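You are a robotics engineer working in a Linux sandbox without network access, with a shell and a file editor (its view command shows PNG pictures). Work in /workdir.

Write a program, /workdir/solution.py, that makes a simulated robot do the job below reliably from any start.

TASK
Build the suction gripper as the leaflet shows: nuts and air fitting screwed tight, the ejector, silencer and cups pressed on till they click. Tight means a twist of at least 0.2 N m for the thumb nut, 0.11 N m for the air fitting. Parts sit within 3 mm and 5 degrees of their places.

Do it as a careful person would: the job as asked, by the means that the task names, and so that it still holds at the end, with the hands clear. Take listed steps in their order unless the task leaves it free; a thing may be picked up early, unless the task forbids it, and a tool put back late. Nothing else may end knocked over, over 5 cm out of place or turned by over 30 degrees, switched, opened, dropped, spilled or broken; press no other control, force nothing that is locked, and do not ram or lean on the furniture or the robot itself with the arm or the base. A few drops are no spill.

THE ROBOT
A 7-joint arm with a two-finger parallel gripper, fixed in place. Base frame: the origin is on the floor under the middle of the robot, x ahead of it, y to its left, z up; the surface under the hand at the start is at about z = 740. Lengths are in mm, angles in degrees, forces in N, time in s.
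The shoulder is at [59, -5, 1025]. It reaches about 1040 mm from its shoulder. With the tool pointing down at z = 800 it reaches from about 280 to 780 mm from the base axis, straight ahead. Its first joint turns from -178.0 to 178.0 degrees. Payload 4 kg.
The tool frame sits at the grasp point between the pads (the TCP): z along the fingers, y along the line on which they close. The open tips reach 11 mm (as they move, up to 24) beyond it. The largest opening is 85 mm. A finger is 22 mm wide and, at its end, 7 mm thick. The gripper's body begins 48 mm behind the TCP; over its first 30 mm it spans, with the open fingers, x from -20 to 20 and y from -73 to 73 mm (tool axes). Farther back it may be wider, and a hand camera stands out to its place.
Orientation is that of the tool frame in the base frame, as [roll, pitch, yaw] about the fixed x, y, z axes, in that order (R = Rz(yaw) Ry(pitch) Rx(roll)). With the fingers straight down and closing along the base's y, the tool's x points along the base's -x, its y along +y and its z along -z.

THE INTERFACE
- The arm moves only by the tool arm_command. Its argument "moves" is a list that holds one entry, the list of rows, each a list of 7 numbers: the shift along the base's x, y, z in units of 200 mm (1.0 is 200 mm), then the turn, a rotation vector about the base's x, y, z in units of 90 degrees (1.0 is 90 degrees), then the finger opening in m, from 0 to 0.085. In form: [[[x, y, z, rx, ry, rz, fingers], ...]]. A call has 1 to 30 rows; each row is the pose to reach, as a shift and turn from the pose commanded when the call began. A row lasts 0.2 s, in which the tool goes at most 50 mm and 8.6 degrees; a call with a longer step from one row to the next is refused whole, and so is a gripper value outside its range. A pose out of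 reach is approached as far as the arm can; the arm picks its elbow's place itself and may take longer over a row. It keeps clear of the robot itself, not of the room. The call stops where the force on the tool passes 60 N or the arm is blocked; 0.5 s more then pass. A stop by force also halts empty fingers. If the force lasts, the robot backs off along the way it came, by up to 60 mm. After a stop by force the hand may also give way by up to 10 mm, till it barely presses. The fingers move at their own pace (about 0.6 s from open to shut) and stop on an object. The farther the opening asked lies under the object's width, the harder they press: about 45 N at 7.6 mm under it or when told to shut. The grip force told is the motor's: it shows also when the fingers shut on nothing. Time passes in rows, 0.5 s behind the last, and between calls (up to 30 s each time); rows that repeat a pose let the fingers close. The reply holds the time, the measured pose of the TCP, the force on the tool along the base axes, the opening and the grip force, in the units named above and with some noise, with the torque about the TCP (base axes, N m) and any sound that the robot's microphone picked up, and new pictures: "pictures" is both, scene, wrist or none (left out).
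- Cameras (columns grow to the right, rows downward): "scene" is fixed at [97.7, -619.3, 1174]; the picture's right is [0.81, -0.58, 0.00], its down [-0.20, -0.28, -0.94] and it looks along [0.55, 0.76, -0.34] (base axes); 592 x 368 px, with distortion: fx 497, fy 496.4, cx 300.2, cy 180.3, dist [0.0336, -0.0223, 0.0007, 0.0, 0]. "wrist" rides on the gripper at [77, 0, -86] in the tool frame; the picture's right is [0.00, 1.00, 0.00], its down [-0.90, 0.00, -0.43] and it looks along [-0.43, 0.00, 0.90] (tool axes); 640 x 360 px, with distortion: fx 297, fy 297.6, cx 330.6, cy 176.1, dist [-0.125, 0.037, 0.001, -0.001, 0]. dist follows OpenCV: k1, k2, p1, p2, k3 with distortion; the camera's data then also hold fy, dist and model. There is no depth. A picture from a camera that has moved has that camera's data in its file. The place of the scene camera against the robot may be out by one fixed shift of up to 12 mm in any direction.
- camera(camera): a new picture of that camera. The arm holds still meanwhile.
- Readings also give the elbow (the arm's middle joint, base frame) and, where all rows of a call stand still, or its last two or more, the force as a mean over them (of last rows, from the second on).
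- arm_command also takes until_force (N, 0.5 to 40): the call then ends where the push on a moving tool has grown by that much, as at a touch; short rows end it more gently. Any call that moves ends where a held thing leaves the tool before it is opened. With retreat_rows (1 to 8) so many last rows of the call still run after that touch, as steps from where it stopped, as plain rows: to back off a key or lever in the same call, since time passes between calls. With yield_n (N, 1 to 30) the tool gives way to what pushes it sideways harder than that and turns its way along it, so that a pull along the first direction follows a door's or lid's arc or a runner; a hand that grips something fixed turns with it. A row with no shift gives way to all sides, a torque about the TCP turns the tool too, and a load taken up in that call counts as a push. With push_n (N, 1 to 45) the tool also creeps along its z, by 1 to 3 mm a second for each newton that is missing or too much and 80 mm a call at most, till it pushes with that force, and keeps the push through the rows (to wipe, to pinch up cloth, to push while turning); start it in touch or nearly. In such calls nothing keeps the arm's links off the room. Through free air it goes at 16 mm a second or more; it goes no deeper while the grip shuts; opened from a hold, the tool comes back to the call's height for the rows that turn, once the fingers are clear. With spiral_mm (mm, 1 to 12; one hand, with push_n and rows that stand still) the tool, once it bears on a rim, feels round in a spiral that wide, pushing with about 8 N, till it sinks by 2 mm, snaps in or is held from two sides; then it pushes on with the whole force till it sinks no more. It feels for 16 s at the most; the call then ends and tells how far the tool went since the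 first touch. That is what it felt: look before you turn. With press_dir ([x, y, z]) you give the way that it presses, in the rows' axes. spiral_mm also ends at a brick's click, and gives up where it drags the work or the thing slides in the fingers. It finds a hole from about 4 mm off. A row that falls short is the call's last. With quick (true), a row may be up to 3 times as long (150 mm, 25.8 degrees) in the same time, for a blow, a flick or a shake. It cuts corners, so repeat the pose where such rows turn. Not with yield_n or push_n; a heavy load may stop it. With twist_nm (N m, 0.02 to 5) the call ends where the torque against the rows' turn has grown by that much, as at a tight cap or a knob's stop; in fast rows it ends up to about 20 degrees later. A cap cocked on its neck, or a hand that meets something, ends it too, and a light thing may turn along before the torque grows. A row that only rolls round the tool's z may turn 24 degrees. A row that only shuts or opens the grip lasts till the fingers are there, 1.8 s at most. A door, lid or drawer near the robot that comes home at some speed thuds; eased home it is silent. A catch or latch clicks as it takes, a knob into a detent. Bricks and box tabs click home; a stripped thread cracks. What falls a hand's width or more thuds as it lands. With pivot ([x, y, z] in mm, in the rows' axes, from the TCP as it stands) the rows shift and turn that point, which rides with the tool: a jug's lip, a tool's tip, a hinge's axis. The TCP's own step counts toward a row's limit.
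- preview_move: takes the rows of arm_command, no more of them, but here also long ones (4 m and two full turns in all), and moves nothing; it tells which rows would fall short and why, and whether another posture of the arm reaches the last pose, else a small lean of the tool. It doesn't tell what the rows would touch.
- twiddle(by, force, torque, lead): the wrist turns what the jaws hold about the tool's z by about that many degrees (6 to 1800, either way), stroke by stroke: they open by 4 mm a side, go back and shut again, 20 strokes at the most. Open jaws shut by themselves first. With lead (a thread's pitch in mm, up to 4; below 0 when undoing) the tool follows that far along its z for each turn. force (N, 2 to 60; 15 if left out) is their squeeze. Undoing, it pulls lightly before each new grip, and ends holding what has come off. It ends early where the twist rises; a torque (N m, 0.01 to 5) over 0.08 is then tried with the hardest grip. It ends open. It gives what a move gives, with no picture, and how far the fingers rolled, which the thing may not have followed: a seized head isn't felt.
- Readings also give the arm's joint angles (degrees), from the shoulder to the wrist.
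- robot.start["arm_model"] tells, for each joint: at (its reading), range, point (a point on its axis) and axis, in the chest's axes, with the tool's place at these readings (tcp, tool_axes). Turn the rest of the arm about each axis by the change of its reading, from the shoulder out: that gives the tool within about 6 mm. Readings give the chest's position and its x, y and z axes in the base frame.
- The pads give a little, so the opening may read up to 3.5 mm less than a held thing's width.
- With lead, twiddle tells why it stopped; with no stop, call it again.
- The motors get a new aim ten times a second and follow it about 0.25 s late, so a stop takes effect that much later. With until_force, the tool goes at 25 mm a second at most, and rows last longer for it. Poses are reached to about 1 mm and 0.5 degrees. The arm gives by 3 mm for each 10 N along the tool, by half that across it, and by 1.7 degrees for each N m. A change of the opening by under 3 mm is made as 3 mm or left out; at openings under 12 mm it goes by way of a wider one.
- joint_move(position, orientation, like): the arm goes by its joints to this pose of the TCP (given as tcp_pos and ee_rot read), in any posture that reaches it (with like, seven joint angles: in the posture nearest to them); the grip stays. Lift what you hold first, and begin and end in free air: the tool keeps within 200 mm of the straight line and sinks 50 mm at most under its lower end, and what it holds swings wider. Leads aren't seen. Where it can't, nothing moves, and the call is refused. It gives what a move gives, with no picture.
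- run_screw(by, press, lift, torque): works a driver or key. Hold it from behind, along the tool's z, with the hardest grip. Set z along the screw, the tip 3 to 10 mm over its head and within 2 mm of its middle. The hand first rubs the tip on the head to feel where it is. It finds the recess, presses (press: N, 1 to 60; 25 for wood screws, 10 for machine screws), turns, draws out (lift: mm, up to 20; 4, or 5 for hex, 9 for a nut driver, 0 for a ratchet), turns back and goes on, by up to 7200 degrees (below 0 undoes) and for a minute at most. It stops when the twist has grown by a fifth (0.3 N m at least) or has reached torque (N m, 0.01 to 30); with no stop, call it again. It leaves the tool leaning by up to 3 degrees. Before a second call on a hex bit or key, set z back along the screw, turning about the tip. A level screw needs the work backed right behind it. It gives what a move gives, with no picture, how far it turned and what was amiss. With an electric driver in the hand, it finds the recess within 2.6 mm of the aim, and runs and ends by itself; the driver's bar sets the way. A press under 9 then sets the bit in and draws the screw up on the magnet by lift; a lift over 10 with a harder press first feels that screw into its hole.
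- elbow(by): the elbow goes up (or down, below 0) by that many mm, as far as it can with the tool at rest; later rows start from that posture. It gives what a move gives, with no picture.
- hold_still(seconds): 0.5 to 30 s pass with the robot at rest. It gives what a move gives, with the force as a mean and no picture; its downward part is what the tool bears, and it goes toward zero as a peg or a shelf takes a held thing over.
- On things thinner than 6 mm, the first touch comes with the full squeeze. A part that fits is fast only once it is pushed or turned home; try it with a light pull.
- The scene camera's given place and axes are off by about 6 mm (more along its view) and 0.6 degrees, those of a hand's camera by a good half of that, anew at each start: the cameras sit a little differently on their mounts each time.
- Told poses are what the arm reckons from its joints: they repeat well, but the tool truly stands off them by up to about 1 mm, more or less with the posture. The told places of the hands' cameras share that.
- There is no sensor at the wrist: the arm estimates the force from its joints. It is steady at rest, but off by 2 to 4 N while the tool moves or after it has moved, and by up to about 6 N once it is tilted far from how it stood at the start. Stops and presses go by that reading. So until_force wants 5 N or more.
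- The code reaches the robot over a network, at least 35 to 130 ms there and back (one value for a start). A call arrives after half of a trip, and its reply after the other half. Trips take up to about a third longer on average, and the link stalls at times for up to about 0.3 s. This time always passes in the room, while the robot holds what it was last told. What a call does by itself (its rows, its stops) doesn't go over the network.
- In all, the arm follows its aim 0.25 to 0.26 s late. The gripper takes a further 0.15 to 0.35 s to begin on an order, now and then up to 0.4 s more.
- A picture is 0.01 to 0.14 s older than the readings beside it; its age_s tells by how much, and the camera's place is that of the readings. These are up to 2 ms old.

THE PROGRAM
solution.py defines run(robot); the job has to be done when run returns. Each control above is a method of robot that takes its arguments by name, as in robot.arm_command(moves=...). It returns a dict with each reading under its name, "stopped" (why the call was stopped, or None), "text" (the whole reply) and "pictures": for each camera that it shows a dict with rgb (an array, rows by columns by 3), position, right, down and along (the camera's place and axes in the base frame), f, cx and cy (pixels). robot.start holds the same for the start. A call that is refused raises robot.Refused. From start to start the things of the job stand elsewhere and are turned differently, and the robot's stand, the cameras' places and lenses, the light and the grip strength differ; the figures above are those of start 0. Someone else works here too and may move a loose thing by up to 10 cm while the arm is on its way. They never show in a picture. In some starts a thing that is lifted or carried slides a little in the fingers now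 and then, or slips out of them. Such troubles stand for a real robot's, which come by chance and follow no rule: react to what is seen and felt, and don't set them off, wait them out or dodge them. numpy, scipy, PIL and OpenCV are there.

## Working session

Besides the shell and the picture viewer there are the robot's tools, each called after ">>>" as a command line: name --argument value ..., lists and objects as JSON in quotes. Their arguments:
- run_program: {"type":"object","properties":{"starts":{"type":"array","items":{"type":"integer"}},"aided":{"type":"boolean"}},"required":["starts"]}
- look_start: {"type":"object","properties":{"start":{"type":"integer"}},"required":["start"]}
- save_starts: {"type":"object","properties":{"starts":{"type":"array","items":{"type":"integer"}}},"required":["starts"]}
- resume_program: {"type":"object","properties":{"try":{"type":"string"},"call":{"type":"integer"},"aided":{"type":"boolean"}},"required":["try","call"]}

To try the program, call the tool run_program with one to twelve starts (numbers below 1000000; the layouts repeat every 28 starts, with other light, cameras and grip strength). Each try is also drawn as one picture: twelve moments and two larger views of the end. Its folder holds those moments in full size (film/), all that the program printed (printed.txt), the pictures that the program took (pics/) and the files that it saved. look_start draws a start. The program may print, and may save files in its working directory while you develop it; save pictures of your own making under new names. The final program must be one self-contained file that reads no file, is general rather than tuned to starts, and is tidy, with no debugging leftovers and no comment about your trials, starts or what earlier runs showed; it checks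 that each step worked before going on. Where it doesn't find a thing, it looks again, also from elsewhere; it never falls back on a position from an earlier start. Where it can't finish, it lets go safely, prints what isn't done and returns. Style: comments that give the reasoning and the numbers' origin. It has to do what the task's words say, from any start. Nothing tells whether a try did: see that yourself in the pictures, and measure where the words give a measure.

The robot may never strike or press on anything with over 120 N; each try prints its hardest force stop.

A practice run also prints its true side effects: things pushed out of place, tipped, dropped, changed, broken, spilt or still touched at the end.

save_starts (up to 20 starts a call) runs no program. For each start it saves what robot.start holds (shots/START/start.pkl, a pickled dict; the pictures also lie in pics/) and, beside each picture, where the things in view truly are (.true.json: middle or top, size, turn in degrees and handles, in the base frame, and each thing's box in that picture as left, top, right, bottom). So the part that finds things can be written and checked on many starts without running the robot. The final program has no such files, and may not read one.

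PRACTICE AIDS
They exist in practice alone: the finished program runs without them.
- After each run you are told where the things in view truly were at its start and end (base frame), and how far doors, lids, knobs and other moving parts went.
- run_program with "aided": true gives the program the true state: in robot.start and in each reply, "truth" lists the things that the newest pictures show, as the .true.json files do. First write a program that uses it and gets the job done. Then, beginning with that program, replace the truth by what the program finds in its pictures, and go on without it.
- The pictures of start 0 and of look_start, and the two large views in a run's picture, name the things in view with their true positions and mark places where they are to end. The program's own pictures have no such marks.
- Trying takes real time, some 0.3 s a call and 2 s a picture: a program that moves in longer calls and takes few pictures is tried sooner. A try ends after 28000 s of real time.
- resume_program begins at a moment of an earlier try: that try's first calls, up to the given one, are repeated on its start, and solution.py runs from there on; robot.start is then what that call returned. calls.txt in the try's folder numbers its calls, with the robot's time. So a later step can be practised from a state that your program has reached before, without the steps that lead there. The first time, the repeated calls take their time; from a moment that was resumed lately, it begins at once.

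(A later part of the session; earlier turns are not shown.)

```bash
cd /workdir && cat src/70_eyes.py src/80_fetch.py
```

```text
# ---------------------------------------------------------------- moving about and looking

BENCH_LEVEL = 740.0                          # as the task gives it; a touch then tells it exactly
MOUNT_DOUBT = (3, 3, 3, 0.6, 0.6, 0.6)       # mm and degrees
PLATE_DOUBT = (10, 10, 10, 20, 20, 5)        # it may lean on something

# Surveys to try in turn for a part that is missing: (spread, twist, shift to the back, distance).
# The two from higher up take in all of the bench that the hand reaches.
SEARCHES = [(1.0, 0), (1.35, 0), (1.15, 30), (1.35, 0, 110, 380), (1.0, 0, 170, 380), (0.8, -30)]


class Rover:
    """The arm on the bench: it moves clear of what is known and takes the pictures that tell more."""

    def __init__(self, robot):
        self.arm, self.bench = Arm(robot), Bench()
        self.camera = Camera(robot.start["pictures"]["wrist"], self.arm.tool)
        self.load = np.zeros((0, 3))         # points of what the hand holds, in tool axes

    def surroundings(self):
        bench = self.bench
        return Relief(bench, bench.board.frame.origin, (420, 540), 3, bench.loose + bench.fitted, clutter=True)

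    def lacking_height(self, relief, points):
        """How far sets of points have to go up to pass 15 mm over all that is known, and 6 mm over
        any loose part that may stand on the board where none is known."""
        tallest = STEM.length if self.bench.lacking(STEM) else FITTING.length
        return np.maximum(relief.rise(points, 12) + 15, self.bench.level + 10 + tallest + 6 - points[..., 2].min(-1))

    def go_home(self):
        """High over the bench, in the arm's plain posture."""
        arm = self.arm
        pos = np.array([[*arm.pos[:2], max(arm.pos[2], 1000)]])
        arm.line(arm.within_reach(pos, arm.rot[None])[0])
        with suppress(Mishap):
            arm.unwind(arm.shoulder + [430, 50, 40], hand_down(0.0, 12))

    def go(self, pos, rot, **options):
        """Travels to a pose; if the arm's posture does not allow that, by way of its plain one."""
        arm = self.arm
        if abs(arm.joints[2]) > 40:          # the elbow has swung aside to spare the last joint
            arm.call("elbow", by=300)
        if not self.travel(pos, rot, **options) and arm.fell_short:
            self.go_home()
            self.travel(pos, rot, **options)
        if arm.stopped:
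            raise Mishap(arm.stopped)

    def travel(self, pos, rot, **options):
        """To a pose by a way that is clear of everything, but no higher: what slips out of the
        fingers should not fall far."""
        arm = self.arm
        places, turns = arm.route(pos, rot)
        if self.bench.clutter is not None:
            # The fingers may open or close on the way, and closing tips reach up to 13 mm farther.
            points = np.vstack([hand_points(arm.width, 1.5), hand_points(arm.opening or arm.width, 1.5), self.load])
            rise = self.lacking_height(self.surroundings(), places[:, None] + points @ turns.transpose(0, 2, 1))
            heights = places[:, 2] + np.maximum(rise, 0)
            heights = np.minimum(np.maximum.accumulate(heights), np.maximum.accumulate(heights[::-1])[::-1])
            if rise.max() > 0:               # rows cut corners, so it rises a step early and sinks a step late
                places[:, 2] = np.max([heights, np.r_[heights[1:], 0], np.r_[0, heights[:-1]]], 0)
        places = arm.within_reach(places, turns)
        return arm.along([(places[:1], turns[:1]), (places, turns), ([pos], [rot])], **options)

    def view(self):
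        """The picture that came with the last move, or a new one."""
        arm = self.arm
        if not arm.reply.get("pictures"):
            arm.shift(0, rest=0, picture=True)
        return View(self.camera, arm.reply["pictures"]["wrist"]["rgb"], arm.tool, max(arm.width, 1))

    def look(self, target, offset, lean=12, yaw=None):
        """Takes a picture that has the target at `offset` in the camera's axes, or farther off
        where things are in the hand's way. The hand leans as the arm's reach needs it."""
        arm, mount = self.arm, self.camera.mount
        yaw = bearing(target - arm.shoulder) if yaw is None else yaw
        relief = self.surroundings() if self.bench.clutter is not None else None
        for change in sorted(range(-30, 50, 4), key=abs):
            rot = hand_down(yaw, lean + change)
            for farther in np.arange(1, 2.5, 0.1):
                pos = target - rot @ mount.to_base(farther * np.array(offset))
                if relief is None or self.lacking_height(relief, pos + hand_points(85, 1.5) @ rot.T) < 0:
                    break
            if 0.38 < arm.posture(pos, rot)[0] < 0.96:
                break
        arm.opening = 85.0
        with suppress(Mishap):               # a picture from where it stopped serves too
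            self.go(pos, rot, rest=2, picture=True)
        return self.view()

    def look_round(self, place, distance):
        """Three views of a place from different sides."""
        ways = np.array([(-0.4, -0.25, 1), (0, 0.4, 1.1), (0.4, -0.25, 1)])
        return [self.look(place, way * distance) for way in ways]

    def survey(self, spread=1.0, twist=0.0, back=0.0, distance=270):
        """Twelve overlapping views of the board and the bench round it."""
        board, yaw = self.bench.board, self.bench.board.frame.yaw + twist
        return [self.look(board.at((spread * x + back, spread * y * way)), (0, -30, distance), lean, yaw)
                for x, lean, way in ((-150, 8, 1), (0, 18, -1), (160, 30, 1)) for y in (-280, -95, 95, 280)]

    def take_stock(self):
        """Calibrates the camera on the manifold and maps the bench."""
        arm, bench = self.arm, self.bench
        self.go_home()
        # The search begins in the middle of the arm's reach; two far views span most of the bench.
        ahead = np.array([arm.shoulder[0] + 510, arm.shoulder[1] + 75, BENCH_LEVEL])
        for aside in ([0, 0, 0], [90, -110, 0], [-60, 130, 0], [90, 130, 0]):
            far = [self.look(ahead + aside + [0, side, 0], (0, -90, 430), yaw=0) for side in (-110, 110)]
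            close = self.calibrate(far, ahead)
            if close:
                break
        else:
            raise Unfinished("the manifold was not found")
        self.balance(close)
        for view in far + close:
            view.refresh()
        bench.board.search(far, ahead, (480, 640), bench.manifold.frame.origin[2] - 38)
        bench.board.frame = min(bench.board.frame.both_ways(), key=lambda frame: abs(frame.yaw))
        bench.board.fit(far, (10, 10, 0.1, 0.05, 0.05, 3), (12, 6, 3))
        self.touch_manifold()
        views = self.survey()
        bench.manifold.fit(far + close + views, (3, 3, 0.01, 0.05, 0.05, 1), (3, 2, 1.2), mount_doubt=MOUNT_DOUBT)
        bench.board.frame.origin[2] = bench.manifold.frame.origin[2] - 38
        if bench.board.fit(views, (5, 5, 0.01, 0.01, 0.01, 2), (5, 3, 2)) < 0.4:
            bench.board.locate(views, ahead, (480, 640), bench.board.frame.origin[2:], (10, 10, 0.01, 0.01, 0.01, 3))
            bench.board.frame = min(bench.board.frame.both_ways(), key=lambda frame: abs(frame.yaw))
        bench.plate.locate(views, bench.board.frame.origin, (300, 440), [bench.level + 24], PLATE_DOUBT)
        bench.map_clutter(views + far)
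        bench.find_parts(views, bench.board.frame.origin, 600)
        for search in SEARCHES[1:3]:         # a part that is not on the map could get knocked
            if any(len(bench.loose_parts(kind)) < bench.lacking(kind) for kind in KINDS):
                bench.find_parts(self.survey(*search), bench.board.frame.origin, 600)

    def calibrate(self, far, ahead):
        """Finds the manifold in two far views, and corrects the camera's mount from three close ones
        between which the hand only turns about its own axis. Returns those, or None if it failed."""
        arm, manifold, camera = self.arm, self.bench.manifold, self.camera
        top = BENCH_LEVEL + 48               # the board is 10 mm thick, the manifold 38
        camera.mount = camera.told_mount
        for view in far:
            view.refresh()
        manifold.search(far, ahead, (360, 460), top)
        rough = manifold.frame.origin
        if max(manifold.locate([view], rough, (150, 150), [top], (10, 10, 10, 1, 1, 5)) for view in far) < 0.4:
            return None
        frames, close = [], []
        for yaw in bearing(rough - arm.shoulder) + np.array([-100, 0, 100]):
            rot = hand_down(yaw)
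            self.go(arm.within_reach(rough[None] + 100 * UP, rot[None])[0], rot, rest=3, picture=True)
            close.append(self.view())
            manifold.locate(close[-1:], rough, (150, 150), [top], (10, 10, 10, 1, 1, 5))
            frames.append(manifold.frame)
        # Each view puts the manifold off its true place by the mount's error, turned with the hand.
        rows = np.vstack([np.hstack([np.eye(3), -view.tool.axes]) for view in close] + [[0, 0, 1, 0, 0, 0]])
        solution = np.linalg.lstsq(rows, np.hstack([frame.origin for frame in frames] + [top]), rcond=None)[0]
        manifold.frame = Frame(solution[:3], frames[1].axes)
        camera.mount = Frame(camera.mount.origin + solution[3:], camera.mount.axes)
        for view in far + close:
            view.refresh()
        share = manifold.fit(far + close, (3, 3, 1, 1, 1, 1), (3, 2, 1.2), mount_doubt=MOUNT_DOUBT)
        return close if share > 0.6 else None

    def balance(self, views):
        """Takes the board round the manifold, the commonest thing there, as neutral grey."""
        grid = level_grid((0, 0), (135, 80), 3, -38)
        ring = self.bench.manifold.frame.to_base(grid[(np.abs(grid[..., :2]) > (105, 72)).any(-1)])
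        colours = np.vstack([sample(view.rgb, view.project(ring))[view.sees(ring)] for view in views]) + 8.0
        colours = colours[colours.mean(1) > np.percentile(colours.mean(1), 40)]
        self.camera.neutral = np.median(colours / colours.mean(1, keepdims=True), 0).astype(np.float32)

    def touch_manifold(self):
        """Pictures leave heights least sure; a touch with the shut tips ties them to the arm's."""
        arm, manifold = self.arm, self.bench.manifold
        arm.opening = 0.0
        top = manifold.at(PLATE_PLACE, tip_reach(0))
        arm.line(top + 12 * UP, rest=3)
        if arm.line(top - 10 * UP, step=1.2, rest=0, until_force=6) or arm.fell_short:
            raise Mishap("the manifold's top was not felt")
        manifold.frame = Frame([*manifold.frame.origin[:2], arm.pos[2] - tip_reach(0)], yawed(manifold.frame.yaw))
        arm.shift(90 * UP)


# ---------------------------------------------------------------- getting a part into the hand

class Fetcher(Rover):
    """Finds parts, stands them up where needed, and takes them upright."""

    def __init__(self, robot):
        super().__init__(robot)
        self.held = self.grasp = None        # the part in the hand, in tool axes, and its grasp
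        self.squash = 0.0

    def inspect(self, place, distance=170):
        """Looks at the parts round a place from three sides."""
        views = self.look_round(place, distance)
        self.bench.find_parts(views, place, 0.42 * distance, sure=45 if distance < 200 else 0)

    def plan(self, part, failed=(), lean=0.0, without=()):
        room = Room(self.arm, self.bench, part.centre, leave_out=(part, *without), wary=bool(failed))
        return plan_grasp(room, part, failed, lean)

    def choose(self, kind, failed):
        """The part of a kind to take next: one that lies on the work, else the easiest. Doubtful
        finds and parts that have been tried come last."""
        bench, views = self.bench, []

        def cost(part):
            grasp = self.plan(part, failed)
            return ((grasp.cost if grasp else 99) + 30 * ramp(part.score, 0.27, 0.2)
                    - 60 * (bench.over_manifold(part.centre) and part.score > 0.27)
                    + 8 * sum(norm(tried.pos - part.centre) < 50 for tried in failed))

        for search in [*SEARCHES, None]:
            if bench.loose_parts(kind):
                return min(bench.loose_parts(kind), key=cost)
            if search:                       # the survey before may hold the second view of a part
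                views = views[-12:] + self.survey(*search)
                bench.map_clutter(views)
                bench.find_parts(views, bench.board.frame.origin, 600)
        raise Unfinished(f"no {kind.name} was found")

    def in_the_way(self, part, grasp):
        """A neighbour that leaves no good grasp of a part, and the grasp to move that one with."""
        cost = grasp.cost if grasp else np.inf
        for other in self.bench.loose:
            if cost > 26 and other is not part and other.distance(part.centre) < 60:
                freed, moving = self.plan(part, without=(other,)), self.plan(other)
                if freed and moving and max(freed.cost, moving.cost) < cost - 10:
                    return other, moving
        return None

    def fetch(self, kind, lean, upside_down=False):
        """Ends with a part upright in a hand that has this lean. With `upside_down`, the first one
        that seems to stand upright is not trusted to."""
        bench, failed, place = self.bench, [], None
        for _ in range(24):
            if place is None:
                place = self.choose(kind, failed).centre
            self.inspect(place)
            near = [part for part in bench.loose_parts(kind) if norm(part.centre - place) < 45]
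            if not near:                     # moved by someone, or rolled away
                self.inspect(place, 330)     # takes in 14 cm round the place
                place = None
                continue
            part = min(near, key=lambda part: norm(part.centre - place))
            if upside_down and part.stands:
                part.axis, upside_down = -UP, False
            grasp = self.plan(part, failed, lean)
            taken, grasp = self.in_the_way(part, grasp) or (part, grasp)
            if grasp is None:
                raise Unfinished(f"there is no room to take the {kind.name}")
            try:
                self.take(taken, grasp)
            except Mishap:
                failed.append(grasp)
                self.recover()
                place = None if len(failed) % 3 == 0 else part.centre
                continue
            # What lay on the manifold may have sunk into a bore, so it is seen anew on the board.
            if taken is part and grasp.purpose == FIT and not bench.over_manifold(part.centre):
                return
            try:
                place = self.put_down()
            except Mishap:
                place = self.recover()
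            place = place if taken is part else part.centre
        raise Unfinished(f"the {kind.name} could not be taken")

    def approach(self, grasp):
        """To a grasp, feeling its way from where the hand comes near anything."""
        arm, pos, rot, way = self.arm, grasp.pos, grasp.rot, ways_in(grasp.rot)
        self.grasp, arm.opening = grasp, grasp.opening
        room, points = Room(arm, self.bench, pos, cell=3), pos + hand_points(grasp.opening, 1.5) @ rot.T
        back = next((back for back in range(20, 80, 10) if room.is_clear(points + back * way)), 80)
        self.go(arm.within_reach(pos[None] + back * way, rot[None])[0], rot)
        if arm.line(pos + 6 * way, rot, step=4, rest=1, until_force=9):
            arm.line(pos, rot, step=2, rest=2, until_force=8)
        if norm(arm.pos - pos) > 2.5:
            raise Mishap("the hand met something")

    def shut(self, squash=0.0):
        self.squash = squash
        self.arm.set_fingers(0)
        self.check_grip()

    def check_grip(self):
        """The pads give a little and a cup a lot; the sizes are known to 2 mm."""
        if not -2.5 - self.squash < self.arm.width - self.grasp.width < 2:
            raise Mishap("the fingers do not hold what they should")

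    def take(self, part, grasp):
        """Grips a part, works out how it sits in the hand, and lifts it."""
        arm = self.arm
        self.approach(grasp)
        held = part.to_local(arm.tool)
        self.shut(part.kind.squash)
        self.bench.loose.remove(part)
        by_ends = abs(held.axis[1]) > 0.7
        held.centre[1], held.axis = 0, unit(held.axis * ([0, 1, 0] if by_ends else [1, 0, 1]))   # the pads centre it
        held.centre[2] += tip_reach(arm.width) - tip_reach(grasp.width)   # and carry it along
        if part.kind.either_end and held.axis[2] > 0:
            held.axis = -held.axis
        if not self.bench.over_manifold(part.centre):
            arm.shift(12 * UP, step=6)
        elif not arm.shift(12 * UP, step=1.5, until_force=7):
            raise Mishap("the part sits fast")
        self.held, self.load = held, held.surface(4)
        self.leave_edge()
        self.check_grip()

    def leave_edge(self):
        """The bench ends 5 cm in front of the board, and a round part that falls can roll farther than
        that. So one that was taken there goes over the board before it goes up, if the way is clear."""
        arm, board, rot = self.arm, self.bench.board, self.arm.aim.axes
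        inside = board.frame.to_local(self.held.to_base(arm.aim).centre)[0] + board.half[0]
        places = arm.aim.origin + 6 * UP + np.outer(np.arange(0, 55 - inside, 10), board.frame.axes[:, 0])
        if len(places) > 2:
            points = places[:, None] + np.vstack([hand_points(arm.width, 1.5), self.load]) @ rot.T
            clear = np.logical_and.accumulate((self.surroundings().rise(points, 9) < -3) & arm.reaches(places, rot))
            if clear[:3].all():
                arm.follow([(place, rot) for place in places[clear]])

    def carry(self, pos, rot, **options):
        self.go(pos, rot, **options)
        self.check_grip()

    def put_down(self, doubt=0.0):
        """Stands or lays the held part on a free spot; it may hang lower than reckoned by `doubt`.
        Returns where it is."""
        arm, held, grasp = self.arm, self.held, self.grasp
        goal = plan_put_down(arm, self.bench, held, grasp)
        self.go(goal.pos + (10 + doubt) * UP, goal.rot, rest=2)
        arm.line(goal.pos - (0 if grasp.drop else 4) * UP, goal.rot, step=1.5, rest=2, until_force=6)
        if arm.width < 3:
            raise Mishap("the part has slipped out")
        part = held.to_base(arm.tool)
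        self.release(goal.opening)
        self.bench.loose.append(part)
        return part.centre

    def release(self, opening, rise=30, **options):
        arm = self.arm
        self.held, self.grasp, self.load = None, None, np.zeros((0, 3))
        if opening != arm.opening:
            arm.set_fingers(opening)
        arm.shift(rise * ways_in(arm.rot), step=15, **options)

    def recover(self):
        """Empties the hand after a mishap, and returns the place where the part may be."""
        arm = self.arm
        arm.shift(0, rest=3)                 # fingers that have lost their part take a moment to meet
        if self.held is not None and arm.width > 3:
            self.load = np.vstack([self.load, self.load - 20 * arm.rot[2]])
            with suppress(Mishap):
                arm.shift(25 * UP, step=5)
                return self.put_down(20)
        place = np.array([*arm.pos[:2], self.bench.level + 20])
        self.release(arm.opening or max(self.grasp.opening if self.grasp else 0, arm.width + 8))
        return place
```

```bash
cd /workdir && cat src/90_build.py
```

```text
# ---------------------------------------------------------------- building the gripper

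HANDLE = 12.0        # the width of the plate's handle


def next_tap(taps):
    """Where to try next for a part that bore on its seat's rim at these offsets from the mouth.
    The seat is likely within 1.2 mm of where it was seen, not within 0.7 mm of a spot that was
    tried, and on the side where the part sank deepest into the chamfer."""
    spots = level_grid((0, 0), (3.3, 3.3), 0.3, 0).reshape(-1, 3)
    gaps, heights = norm((spots[:, None] - taps)[..., :2]), taps[:, 2]
    return spots[np.argmin(0.35 * norm(spots) ** 2 + 3 * np.exp(-(gaps / 0.7) ** 2).sum(1)
                           - 1.5 * np.minimum(gaps, 3) @ (heights - heights.mean()))]


class Builder(Fetcher):
    """Works through the leaflet. After any mishap it empties the hand, looks the work over and goes
    on with the first step that is not done."""

    def __init__(self, robot):
        super().__init__(robot)
        self.troubled = self.checked = self.plate_lost = False
        self.pulls = self.rescues = 0
        self.tries = defaultdict(int)        # by purpose: how often each pose of the hand was tried

    def pick(self, purpose, costs):
        """The index of the cheapest pose. Each one gets dearer with use, so a new try differs."""
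        index = np.argmin(np.minimum(costs, 300) + 3 * self.tries[purpose])
        self.tries[purpose] += np.arange(len(costs)) == index
        return index

    def next_step(self):
        """The method to call next and its arguments, or None when the work is done and checked."""
        bench = self.bench
        if bench.clutter is None:
            return self.take_stock,
        if self.troubled:
            return self.clear_up,
        if self.rescues < 3 and bench.may_roll_off():
            return self.rescue, bench.may_roll_off()[0].centre
        seat = next((seat for seat in SEATS if seat not in bench.mounted), None)
        if seat is None:
            return None if self.checked else (self.audit,)
        if seat.kind not in (FILTER, STEM):
            if not bench.clamped:
                return self.fit_plate,
            if self.pulls < 3 and self.stretch(bench.manifold.frame, SEATS) > 0.98:
                return self.draw_near,
        return self.fit, seat

    def build(self):
        for _ in range(70):                  # a job without mishaps takes 20 steps
            step = self.next_step()
            if step is None:
                return
            self.checked = False
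            try:
                step[0](*step[1:])
            except Mishap as mishap:
                print(f"Mishap: {mishap}")
                self.troubled = self.bench.clutter is not None
        raise Unfinished("there were too many mishaps")

    def clear_up(self):
        """Empties the hand and finds out how things stand after a mishap."""
        bench = self.bench
        place = self.recover()
        if self.plate_lost:
            self.find_plate()
            off = norm(bench.plate.frame.origin - bench.plate_home().origin)
            bench.clamped = off < 2.5 and angle(bench.plate.frame.axes[:, 2], UP) < 1.5
            self.plate_lost = False
        self.audit()
        self.inspect(place, 330)
        self.troubled = False

    def audit(self):
        """Looks the work over from three sides and corrects the record of what is fitted."""
        bench = self.bench
        for distance in (250, 340, 420):
            views = self.look_round(bench.manifold.at((0, 0), 15), distance)
            if bench.find_manifold(views) or bench.search_manifold(views):
                break
        else:
            raise Unfinished("the manifold is no longer found")
        record, found = list(bench.mounted), bench.find_parts(views, bench.manifold.frame.origin, 0.5 * distance)
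        for index, seat in reversed(list(enumerate(SEATS))):
            if (any(later.place == seat.place and later in bench.mounted for later in SEATS[index + 1:])
                    or seat.kind in (FILTER, STEM) and bench.over_manifold(bench.plate.frame.origin)):
                continue                     # hidden under a later part or the plate
            mouth = bench.manifold.at(seat.place, seat.mouth)
            seen = np.nan_to_num([seat.part(bench.manifold).showing(view) for view in views])
            there = seen.max() > 0.15 and all(part.distance(mouth) > 4 for part in found if part.kind is seat.kind)
            if seat in bench.mounted and not there:
                bench.mounted.remove(seat)
            elif seat.kind is FILTER and seat not in bench.mounted and there and np.median(seen) > 0.15:
                bench.mounted.append(seat)   # it slipped out right over its bore
        if bench.mounted != record:
            bench.follow_manifold()
            bench.find_parts(views, bench.manifold.frame.origin, 0.5 * distance)
        self.checked = True

    def stretch(self, manifold, seats):
        """How straight the arm has to be to hold an upright hand over these seats."""
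        places = manifold.to_base([[*seat.place, seat.mouth + 45] for seat in seats])
        return self.arm.posture(places, hand_down(np.zeros(len(places))))[0].max()

    # ------------------------------------------------------------ the small parts

    def rescue(self, place):
        """Brings a part that may roll off the bench onto the board, long before its turn if need be."""
        self.rescues += 1
        self.inspect(place)
        part = next((part for part in self.bench.may_roll_off() if norm(part.centre - place) < 45), None)
        grasp = part and self.plan(part)
        if grasp:
            self.take(part, grasp)
            self.put_down()

    def fit(self, seat):
        """Fetches a part, fits it, and checks in a picture that it stayed in its seat."""
        bench = self.bench
        # What is only set into its bore can be set in by a leaning hand, which reaches 80 mm farther.
        far = seat.kind in (FILTER, STEM) and self.stretch(bench.manifold.frame, [seat]) > 0.98
        # From above, a nut looks much the same with its collar up, but then its thread does not take. So
        # after two misses it is laid on its side, where the collar shows well.
        self.fetch(seat.kind, 15.0 if far else 0.0, seat.kind is NUT and np.sum(self.tries[seat]) % 3 == 2)
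        clicks = self.arm.clicks
        mouth, rot = self.hover(seat)
        # Push fits have little play, but a firmer touch lets their chamfers guide them.
        self.enter(mouth, rot, seat.entry, 12 if seat.clicks else 6, seat.bottoms)
        if seat.thread:
            self.screw(seat, mouth)
        if seat.clicks:
            self.press(seat, mouth, clicks)
        self.release(max(self.grasp.opening, self.arm.opening), 45, rest=2, picture=True)
        bench.mounted.append(seat)
        bench.follow_manifold()
        part, view = bench.fitted[-1], self.view()
        # A filter that is stuck in the mouth of its bore shows 20 mm higher.
        stuck = seat.kind is FILTER and Part(FILTER, part.centre + 20 * UP, UP).showing(view) > 0.7
        if stuck or not part.showing(view) > 0.25:
            self.audit()

    def hover(self, seat):
        """Carries the held part over its seat and looks where that is now. Returns the hand's pose
        at which the part is at the seat's mouth."""
        arm, bench, foot = self.arm, self.bench, self.held.at(0)
        rot = turns_that_align(self.held.axis, UP, heading(np.arange(0, 360, 15)))
        pos = bench.manifold.at(seat.place, seat.home if seat.bottoms else seat.mouth - seat.entry[1]) - rot @ foot
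        room = Room(arm, bench, pos[0])
        cramped = 99 + np.minimum(room.reach_cost(pos, rot), 99)     # still better than out of reach
        cost = np.minimum(room.cost(pos, rot, self.grasp.width, self.grasp.opening), cramped)
        rot = rot[self.pick(seat, cost + 0.004 * norm(turn_vector(rot @ arm.rot.T)))]
        self.carry(bench.manifold.at(seat.place, seat.mouth + 10) - rot @ foot, rot, rest=3, picture=True)
        # Little of the manifold shows from here, so the touch has the last word.
        if not bench.find_manifold([self.view()], [arm.tool.to_base(self.load)], least=0.4):
            raise Mishap("the manifold is not where it was")
        return bench.manifold.at(seat.place, seat.mouth) - rot @ foot, rot

    def enter(self, mouth, rot, entry, force=6, bottoms=True):
        """Lowers what is held at one spot after another round a pose, until it gets as deep under
        it as `entry` says. What `bottoms` there is sent deeper, so that its stop is felt."""
        arm, aim, taps, clicks = self.arm, mouth, [], self.arm.clicks
        for _ in range(18):
            arm.line([*aim[:2], arm.aim.origin[2]], rot)
            arm.line(aim - (entry[1] + 2 if bottoms else entry[1] - 0.5) * UP, rot, step=1.3, rest=2, until_force=force)
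            self.check_grip()
            if arm.clicks > clicks:          # a push fit may go home at a touch
                return
            depth = mouth[2] - arm.pos[2]
            if arm.fell_short or depth < -4 or (bottoms and depth > entry[1]):
                break
            if depth > entry[0]:
                return
            taps.append(arm.pos - mouth)
            aim = mouth + next_tap(np.array(taps))
            arm.line([*arm.aim.origin[:2], max(mouth[2], arm.pos[2]) + 3], step=6)
        raise Mishap("the part does not find its seat")

    def screw(self, seat, mouth):
        """Turns the part until the twist rises. It is home only if that takes about the turns that
        the thread is long. The hand drifts during the strokes, so it is set back between calls."""
        arm = self.arm
        pitch, tight = seat.thread
        start, turned, stalls = arm.aim.origin, 0.0, 0
        needed = 360 * (seat.mouth - seat.home - 2) / pitch
        self.held, self.load = None, np.zeros((0, 3))
        while turned < 1.5 * needed + 900 and stalls < 3:
            # The arm's reading of the twist scatters by 0.05 N m, so it asks for well over what is
            # tight; for less only where the thread must have ended and the pads slip.
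            arm.call("twiddle", by=750, torque=tight + (0.12 if turned < needed + 500 else 0.05), lead=pitch)
            arm.opening, reason = arm.width, arm.stopped or ""
            turned += arm.reply.get("fingers rolled", 0)
            if "torque asked" in reason and turned > 0.7 * needed:
                return
            stalls += bool(reason) or arm.reply.get("fingers rolled", 0) < 30
            arm.line([*start[:2], max(start[2] - pitch * turned / 360, mouth[2] - seat.mouth + seat.home)])
        if "torque asked" in reason:         # cocked on its thread: take it off again
            arm.call("twiddle", by=-min(turned + 360, 1800), lead=-pitch)
            arm.opening = 0.0
        raise Mishap("the thread does not take")

    def press(self, seat, mouth, clicks):
        """Pushes ever harder until the part clicks. Beyond 34 N it would slide in the fingers."""
        arm = self.arm
        for force in (14, 18, 22, 26, 30, 34):
            if arm.clicks == clicks:
                arm.shift(0, rest=10, push_n=force)
                self.check_grip()
        arm.shift(0, rest=6, push_n=2)
        home = abs(mouth[2] - arm.pos[2] - (seat.mouth - seat.home)) < 3
        if arm.clicks == clicks and (arm.shift(4 * UP, step=0.7, rest=2, until_force=6) or not home):
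            raise Mishap("the part does not click")

    # ------------------------------------------------------------ the plate

    def find_plate(self):
        """Looks at the plate from close by, and searches ever wider if it is not where it was."""
        bench, plate = self.bench, self.bench.plate
        heights = bench.level + np.array([20, 60, 100])       # on the board, on the manifold, on the stems
        for search in ["nearby", *SEARCHES, None]:
            views = [self.look(plate.frame.origin, (side, -48, 200)) for side in (-76, 76)]
            before = plate.frame
            if plate.fit(views, (5, 5, 5, 10, 10, 5), (7, 5, 3, 2, 1.2)) > 0.6:
                return
            plate.frame = before
            if search == "nearby":
                plate.locate(self.look_round(before.origin, 380), before.origin, (240, 240), heights, PLATE_DOUBT)
            elif search:
                plate.locate(self.survey(*search), bench.board.frame.origin, (360, 480), heights, PLATE_DOUBT)
        raise Unfinished("the plate was not found")

    def grip_handle(self):
        """Takes the handle by its long sides. The hand may slant along it, where the arm's reach or
        the room needs that at the plate or over the manifold."""
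        arm, bench = self.arm, self.bench
        slants = np.repeat([0, -10, 10, -20, 20], 2)
        holds = hand_down(np.resize([0.0, 180.0], len(slants)), 0.0) @ turn(np.outer(slants, [0, 1, 0]))
        grips = np.outer(4 + 11 * np.abs(holds[:, 0, 2]), UP) - tip_reach(HANDLE) * holds[:, :, 2]

        def costs(frame):
            room = Room(arm, bench, frame.origin, leave_out=(bench.plate,))
            return room.cost(frame.to_base(grips), frame.axes @ holds, HANDLE, HANDLE + 12)

        plate, home = bench.plate.frame, bench.plate_home()
        there = np.minimum(np.minimum(*map(costs, home.both_ways())), 99)
        k = self.pick(bench.plate, costs(plate) + there + 0.2 * np.abs(slants))
        self.approach(Grasp(plate.to_base(grips[k]), plate.axes @ holds[k], HANDLE, HANDLE + 14, 0))
        self.shut()

    def fit_plate(self):
        """Carries the plate by its handle onto the stems."""
        arm, bench, plate = self.arm, self.bench, self.bench.plate
        self.find_plate()
        self.grip_handle()
        taken_at, held = arm.aim, arm.tool.to_local_frame(plate.frame)
        faces = np.vstack([level_grid((0, 0), plate.half, 4, height).reshape(-1, 3) for height in (0, -6)])
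        self.load, plate.frame = held.to_base(faces), Frame(np.zeros(3), np.eye(3))      # off the map
        try:
            arm.shift(15 * UP, step=6)
            self.lay_plate(held)
        except Mishap:
            if arm.width > 3:                # still in the hand: back to where it lay
                with suppress(Mishap):
                    arm.line([*arm.aim.origin[:2], max(arm.pos[2], bench.manifold.frame.origin[2] + 100)], step=5)
                    self.go(taken_at.origin + 25 * UP, taken_at.axes)
                    arm.line(taken_at.origin, step=2.5, until_force=7)
            plate.frame, self.plate_lost = arm.tool.to_base_frame(held), True
            raise
        bench.clamped = True
        bench.follow_manifold()
        self.release(HANDLE + 12, 60)

    def lay_plate(self, held):
        """Brings the plate over the stems' tips, looks at it and the manifold in one picture, and
        lowers it until it lies on the stems' flanges."""
        arm, bench = self.arm, self.bench
        manifold, in_hand = bench.manifold, new_plate()

        def hand_poses(height):
            axes = np.array([way.axes for way in manifold.frame.both_ways()]) @ held.axes.T
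            return manifold.at(PLATE_PLACE, height) - axes @ held.origin, axes

        pos, rot = hand_poses(64)            # its underside is then 10 mm over the tips
        way = Room(arm, bench, pos[0]).reach_cost(pos, rot).argmin()
        self.carry(pos[way], rot[way], rest=3, picture=True)
        view = self.view()
        in_hand.frame = arm.tool.to_base_frame(held)
        if (in_hand.fit([view], (3, 3, 0.3, 1, 1, 2)) < 0.45
                or not bench.find_manifold([view], in_hand.bodies(), least=0.4)):
            raise Mishap("the plate or the manifold is not where it should be")
        # One picture tells the plate's place and yaw in the hand well, but not its tilt.
        held = arm.tool.to_local_frame(Frame(in_hand.frame.origin, yawed(in_hand.frame.yaw)))
        pos, rot = hand_poses(PLATE_HOME[2])
        self.enter(pos[way] + 47 * UP, rot[way], (45, 50))     # 47 mm up, it is just over the tips

    def draw_near(self):
        """Screwing and pressing need an upright hand. Where that does not reach all seats, the manifold
        is drawn nearer by the plate's handle, as little as will do and where there is room."""
        arm, bench = self.arm, self.bench
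        self.pulls += 1
        before = bench.manifold.frame
        relief = Relief(bench, before.origin, (260, 260), 2, bench.loose, [bench.board])
        flat = np.abs(relief.heights - bench.board.frame.origin[2]) < 1.5
        space = 2 * cv2.distanceTransform(flat.astype(np.uint8), cv2.DIST_L2, 5)
        base = level_grid((0, 0), bench.manifold.half + 1, 8, 0).reshape(-1, 3)

        def cost(step):
            gaps = np.hstack([space[relief.cells(before.nudged(share * step).to_base(base))] for share in (0.6, 1)])
            stretch = self.stretch(before.nudged(step), SEATS)
            return (norm(step) / 10 + 15 * ramp(gaps.min(), 12, 0) + 0.3 * np.sum(ramp(gaps, 25, 0) ** 2)
                    + 6 * ramp(stretch, 0.955, 0.978) + 400 * ramp(stretch, 0.978, 1.1))

        after = before.nudged(min((np.array([x, y, 0, 0, 0, yaw]) for x in range(-112, 1, 7) for y in range(-49, 50, 7)
                                   for yaw in range(-24, 25, 12)), key=cost))
        self.grip_handle()
        goal, held = after.to_base_frame(before.to_local_frame(arm.aim)), arm.tool.to_local_frame(before)
        arm.line(goal.origin, goal.axes, step=2.5, rest=2, until_force=25)
        after = arm.tool.to_base_frame(held)
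        bench.manifold.frame = Frame([*after.origin[:2], before.origin[2]], yawed(after.yaw))
        bench.follow_manifold()
        self.release(HANDLE + 12, 60)
        self.audit()


def run(robot):
    builder = Builder(robot)
    try:
        builder.build()
        print("The suction gripper is built.")
    except Exception as trouble:             # whatever the cause, it reports, lets go and returns
        bench = builder.bench
        left = [seat.kind.name for seat in SEATS if seat not in bench.mounted] + ["plate"] * (not bench.clamped)
        print(f"Not finished: {trouble}. Not fitted: {', '.join(left) or 'nothing'}.")
    finally:
        with suppress(Mishap):
            if builder.grasp:
                builder.recover()
            builder.go_home()
```

```bash
cd /workdir && cat src/10_geometry.py src/20_hand.py
```

```text
"""Builds the suction gripper in the leaflet's order: filters, stems, plate, thumb nuts, air fitting,
ejector, silencer, cups.

The hand camera is calibrated on the manifold, and a survey maps the board, the plate, the small parts
and the larger things round them. Each part is looked at again from close by, stood up on the board if
it lies, taken from above and lowered into its seat with light touches. Threads are turned until the
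twist rises, push fits are pressed until they click. A step that fails leads to a new look at the work
and another try.

Lengths are in mm, angles in degrees, forces in N and torques in N m.
"""
from collections import defaultdict
from contextlib import suppress
from functools import cache

import cv2
import numpy as np
from scipy.spatial.transform import Rotation, Slerp

UP = np.array([0.0, 0.0, 1.0])


class Unfinished(Exception):
    """A step that could not be done."""


class Mishap(Exception):
    """Something that calls for a new look and a new try."""


# ---------------------------------------------------------------- geometry

def unit(v):
    v = np.asarray(v, float)
    return v / np.maximum(np.linalg.norm(v, axis=-1, keepdims=True), 1e-12)


def norm(v):
    return np.linalg.norm(v, axis=-1)


def wrap(degrees):
    return (degrees + 180.0) % 360.0 - 180.0


def angle(a, b):
    return np.degrees(np.arccos(np.clip(np.sum(unit(a) * unit(b), -1), -1, 1)))


def turn(rotvec):
    """Rotation matrix of a rotation vector in degrees."""
    return Rotation.from_rotvec(rotvec, degrees=True).as_matrix()


def turn_vector(matrix):
    return Rotation.from_matrix(matrix).as_rotvec(degrees=True)


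def yawed(degrees):
    return turn(np.multiply.outer(degrees, UP))


def heading(degrees):
    a = np.radians(degrees)
    return np.stack([np.cos(a), np.sin(a), 0 * a], -1)


def bearing(v):
    return np.degrees(np.arctan2(v[..., 1], v[..., 0]))


def shortest_turn(a, b):
    """Rotation vector that takes direction a to direction b."""
    return unit(np.cross(a, b)) * angle(a, b)[..., None]


def basis(axis):
    """Two unit vectors across an axis."""
    helper = np.where(np.abs(axis[..., 2:3]) < 0.7, UP, [1.0, 0.0, 0.0])
    first = unit(np.cross(helper, axis))
    return first, np.cross(axis, first)


def hand_down(yaw, lean=0.0):
    """Fingers down with the camera towards `yaw`; a lean swings the fingers that way."""
    return yawed(yaw) @ turn([0.0, -lean, 0.0]) @ np.diag([1.0, -1.0, -1.0])


def lean_and_yaw(rot):
    """Splits a tool orientation into a lean (rotation vector) of an upright hand and its yaw."""
    lean = shortest_turn(-UP, rot[:, 2])
    return lean, bearing(turn(-lean) @ rot[:, 0])


class Frame:
    """A rigid pose: origin and axes in the base frame."""

    def __init__(self, origin, axes):
        self.origin, self.axes = np.array(origin, float), np.array(axes, float)

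    def to_base(self, points):
        return np.asarray(points, float) @ self.axes.T + self.origin

    def to_local(self, points):
        return (np.asarray(points, float) - self.origin) @ self.axes

    def nudged(self, step):
        """Shifted by step[:3] (mm) and turned by step[3:] (degrees), in base axes."""
        return Frame(self.origin + step[:3], turn(step[3:]) @ self.axes)

    def both_ways(self):
        return [self, Frame(self.origin, self.axes @ yawed(180))]

    def to_local_frame(self, frame):
        return Frame(self.to_local(frame.origin), self.axes.T @ frame.axes)

    def to_base_frame(self, frame):
        return Frame(self.to_base(frame.origin), self.axes @ frame.axes)

    @property
    def yaw(self):
        return bearing(self.axes[:, 0])


# ---------------------------------------------------------------- the hand and the arm

STRETCH = (0.345, 0.988)     # the usable distance from shoulder to wrist, as a share of the straight arm


def tip_reach(opening):
    """How far the finger tips stand beyond the TCP: 11 mm open, 24 mm shut. Each pad swings
    on a 57.5 mm link whose pivot is 5.7 mm off the middle."""
    return np.sqrt(57.5 ** 2 - (opening / 2 - 5.7) ** 2) - 33.2


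def hand_boxes(opening):
    """The hand as boxes (x0, x1, y0, y1, z0, z1) in the tool frame, measured in side views."""
    h, t = opening / 2, tip_reach(opening)
    knuckle = max(h + 33, 66)
    finger = [(-11, 11, h, h + 7.5, t - 38, t),                      # pad
              (-10, 10, h + 7, h + 13, t - 38, t - 12),              # its backing
              (-14, 14, h + 2, h + 21, t - 46, t - 37),              # finger joint
              (-15, 15, h + 2, h + 31, t - 58, t - 43),
              (-20, 20, h + 2, (h + 33 + knuckle) / 2, t - 76, t - 56),
              (-20, 20, 10, knuckle + 2, -100, t - 74)]              # links
    mirrored = [(x0, x1, -y1, -y0, z0, z1) for x0, x1, y0, y1, z0, z1 in finger]
    return np.array(finger + mirrored + [
        (-20, 20, -38, 38, -100, -48),                               # palm
        (-39, 39, -39, 39, -250, -94),                               # motor
        (-50, 50, -50, 50, -360, -250),                              # wrist
        (-60, -36, -20, 20, -125, -76),                              # box opposite the camera
        (38, 102, -24, 24, -128, -88), (78, 100, -24, 24, -90, -80),  # camera and its bracket
        (36, 82, -45, 45, -178, -136)], float)                       # the arm's vision module


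def box_corners(box):
    return np.array([(x, y, z) for x in box[:2] for y in box[2:4] for z in box[4:]])


def hand_points(opening, spacing=1.0):
    """Points on the faces of the hand's boxes, closest at the finger tips."""
    points = []
    for box in hand_boxes(opening):
        gap = spacing * np.interp(tip_reach(opening) - box[5], [0, 100, 250], [4, 11, 25])
        lines = [np.linspace(a, b, int((b - a) / gap) + 2) for a, b in box.reshape(3, 2)]
        block = np.stack(np.meshgrid(*lines), -1).reshape(-1, 3)
        on_face = (block == box[::2]).any(1) | (block == box[1::2]).any(1)
        points.append(block[on_face & ((block[:, 2] > -180) | (box[5] < -180))])
    return np.vstack(points)


class Arm:
    """The robot's calls, in absolute poses."""

    def __init__(self, robot):
        self.robot, self.clicks = robot, 0
        self.read(robot.start)
        self.aim = self.tool
        self.opening = min(85.0, self.width)     # what the rows ask of the fingers; 0 is the full grip
        model = robot.start["arm_model"]
        joints = np.array(model["point"]) + robot.start["chest position"]
        self.shoulder = np.array([joints[0, 0], joints[0, 1], joints[1, 2]])
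        self.upper_arm = norm(joints[3] - joints[1])
        self.forearm = norm(joints[5] - joints[3])
        self.hand = norm(self.pos - joints[5])

    def read(self, reply):
        self.reply = reply
        self.pos = np.array(reply["tcp_pos"], float)
        self.rot = Rotation.from_euler("xyz", reply["ee_rot"], degrees=True).as_matrix()
        self.width = reply["grip_width"]
        self.force = np.array(reply.get("mean force", reply["wrist_force"]), float)
        self.clicks += any(sound in str(reply.get("heard")) for sound in ("snap", "click"))
        self.joints = np.array(reply["joint angles"], float)
        self.fell_short = any(key.startswith("out of reach") for key in reply)
        self.stopped = reply["stopped"] or ("a pose is out of reach" if self.fell_short else None)

    def call(self, control, **arguments):
        try:
            self.read(getattr(self.robot, control)(**arguments))
        except self.robot.Refused as refusal:
            raise Mishap(f"the robot refused a call: {refusal}") from refusal
        self.aim = self.tool

    def unwind(self, pos, rot):
        """Goes by the joints to a pose in the posture that all the planning counts on: the arm in
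        one upright plane with the elbow on top."""
        self.call("joint_move", position=pos.tolist(),
                  orientation=Rotation.from_matrix(rot).as_euler("xyz", degrees=True).tolist(),
                  like=[float(bearing(pos - self.shoulder)), 20, 0, 90, 0, 60, 0])

    def posture(self, pos, rot):
        """With the elbow up: the arm's stretch (1 is straight), the wrist's bend and the last
        joint's angle. Takes arrays of poses."""
        reach = pos - self.hand * rot[..., 2] - self.shoulder
        stretch = norm(reach) / (self.upper_arm + self.forearm)
        along = unit(reach)
        span = np.minimum(stretch, 0.999)[..., None] * (self.upper_arm + self.forearm)
        run = (self.upper_arm ** 2 - self.forearm ** 2 + span ** 2) / (2 * span)
        rise = np.sqrt(np.maximum(self.upper_arm ** 2 - run ** 2, 0))
        forearm = unit((span - run) * along - rise * unit(UP - along[..., 2:] * along))
        hinge = np.cross(forearm, rot[..., 2])
        side = np.where(np.sum(hinge * np.cross(UP, along), -1) < 0, -1.0, 1.0)
        hinge = hinge * side[..., None]
        roll = np.arctan2(np.sum(hinge * rot[..., 0], -1), -np.sum(hinge * rot[..., 1], -1))
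        return stretch, side * angle(forearm, rot[..., 2]), np.degrees(roll)

    def reaches(self, pos, rot):
        """Whether poses lie well inside the ranges of the elbow and the two last joints, which end
        at a stretch of 0.33, at a bend of 117 degrees and at a roll of 175."""
        stretch, bend, roll = self.posture(pos, rot)
        return (stretch > STRETCH[0]) & (stretch < STRETCH[1]) & (bend > 12) & (bend < 112) & (np.abs(roll) < 158)

    def follow(self, poses, rest=1, picture=False, **options):
        """Runs through the poses, one row each, and rests for some rows on the last one. A call takes
        30 rows and under half a turn. Returns False where the robot stopped on the way."""
        poses = poses + [poses[-1]] * rest
        while poses:
            aim, rows = self.aim, []
            while poses and len(rows) < 30 and norm(turn_vector(poses[0][1] @ aim.axes.T)) < 165:
                last = Frame(*poses.pop(0))
                rows.append([*(last.origin - aim.origin) / 200, *turn_vector(last.axes @ aim.axes.T) / 90,
                             self.opening / 1000])
            self.call("arm_command", moves=[np.array(rows).tolist()],
                      pictures="wrist" if picture and not poses else "none", **options)
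            if self.stopped:
                if "on the row's line" in self.stopped:
                    way = unit(last.origin - aim.origin)
                    self.keep_aim(Frame(aim.origin + way * (way @ (self.pos - aim.origin)), last.axes))
                return False
            self.keep_aim(last)
        return True

    def keep_aim(self, aim):
        """Rows count from the commanded pose, round which the tool scatters by 0.4 mm. Answering
        that scatter in full would double it, so only a quarter of each miss is taken over."""
        miss = np.concatenate([self.pos - aim.origin, turn_vector(self.rot @ aim.axes.T)])
        if norm(miss) < 2.5:
            self.aim = aim.nudged(miss / 4)

    def line(self, pos, rot=None, step=45.0, **options):
        """A straight move in rows of at most `step` mm and 8 degrees."""
        aim = self.aim
        shift = np.asarray(pos, float) - aim.origin
        twist = np.zeros(3) if rot is None else turn_vector(rot @ aim.axes.T)
        count = max(1, int(np.ceil(max(norm(shift) / step, norm(twist) / 8))))
        return self.follow([(aim.origin + shift * k / count, turn(twist * k / count) @ aim.axes)
                            for k in range(1, count + 1)], **options)

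    def shift(self, by, **options):
        return self.line(self.aim.origin + by, **options)

    def route(self, end_pos, end_rot):
        """The level stretch of a way to a pose. It swings round the shoulder, so that the wrist
        never comes nearer than at the ends, and the hand turns the way that keeps the last joint
        inside its range."""
        ends = []
        for pos, rot in ((self.pos, self.rot), (end_pos, end_rot)):
            side = bearing(pos - self.shoulder)
            lean, yaw = lean_and_yaw(yawed(-side) @ rot)
            ends.append(np.array([side, norm((pos - self.shoulder)[:2]), pos[2], *lean, yaw]))
        roll = self.joints[6]
        roll += wrap(self.posture(self.pos, self.rot)[2] - roll)
        wanted = self.posture(end_pos, end_rot)[2] - roll
        ends[1][6] = ends[0][6] + wanted + wrap(ends[1][6] - ends[0][6] - wanted)
        side, radius, height, *lean, yaw = np.linspace(*ends, 25).T
        pos = self.shoulder * [1, 1, 0] + radius[:, None] * heading(side) + height[:, None] * UP
        return pos, yawed(side) @ turn(np.column_stack(lean)) @ hand_down(yaw)

    def within_reach(self, pos, rot):
        """Poses drawn towards the shoulder or away from it as far as the elbow needs."""
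        reach = pos - self.hand * rot[..., 2] - self.shoulder
        spans = np.array(STRETCH)[:, None] * (self.upper_arm + self.forearm)
        nearest, farthest = np.sqrt(np.maximum(spans ** 2 - reach[:, 2] ** 2, 0))
        level = reach * [1, 1, 0]
        return pos + unit(level) * (np.clip(norm(level), nearest, farthest) - norm(level))[:, None]

    def along(self, lines, **options):
        """Runs along lines of poses in rows that are as long as allowed (50 mm, 8.6 degrees).
        Where one line meets the next it rests for a row, so as not to cut the corner."""
        poses = [(self.aim.origin, self.aim.axes)]
        for pos, rot in lines:
            pos, rot = np.vstack([poses[-1][0], pos]), Rotation.from_matrix([poses[-1][1], *rot])
            rows = np.maximum(norm(np.diff(pos, axis=0)) / 42, np.degrees((rot[1:] * rot[:-1].inv()).magnitude()) / 8)
            time = np.concatenate([[0], np.cumsum(rows + 1e-6)])
            if time[-1] > 0.01:
                ticks = np.linspace(0, time[-1], int(time[-1]) + 2)
                places = np.column_stack([np.interp(ticks, time, p) for p in pos.T])
                poses += zip(places, Slerp(time, rot)(ticks).as_matrix())
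        return self.follow(poses[2:] or poses, **options)

    def set_fingers(self, opening, **options):
        self.opening = opening
        return self.shift(0, rest=0, **options)

    @property
    def tool(self):
        return Frame(self.pos, self.rot)
```

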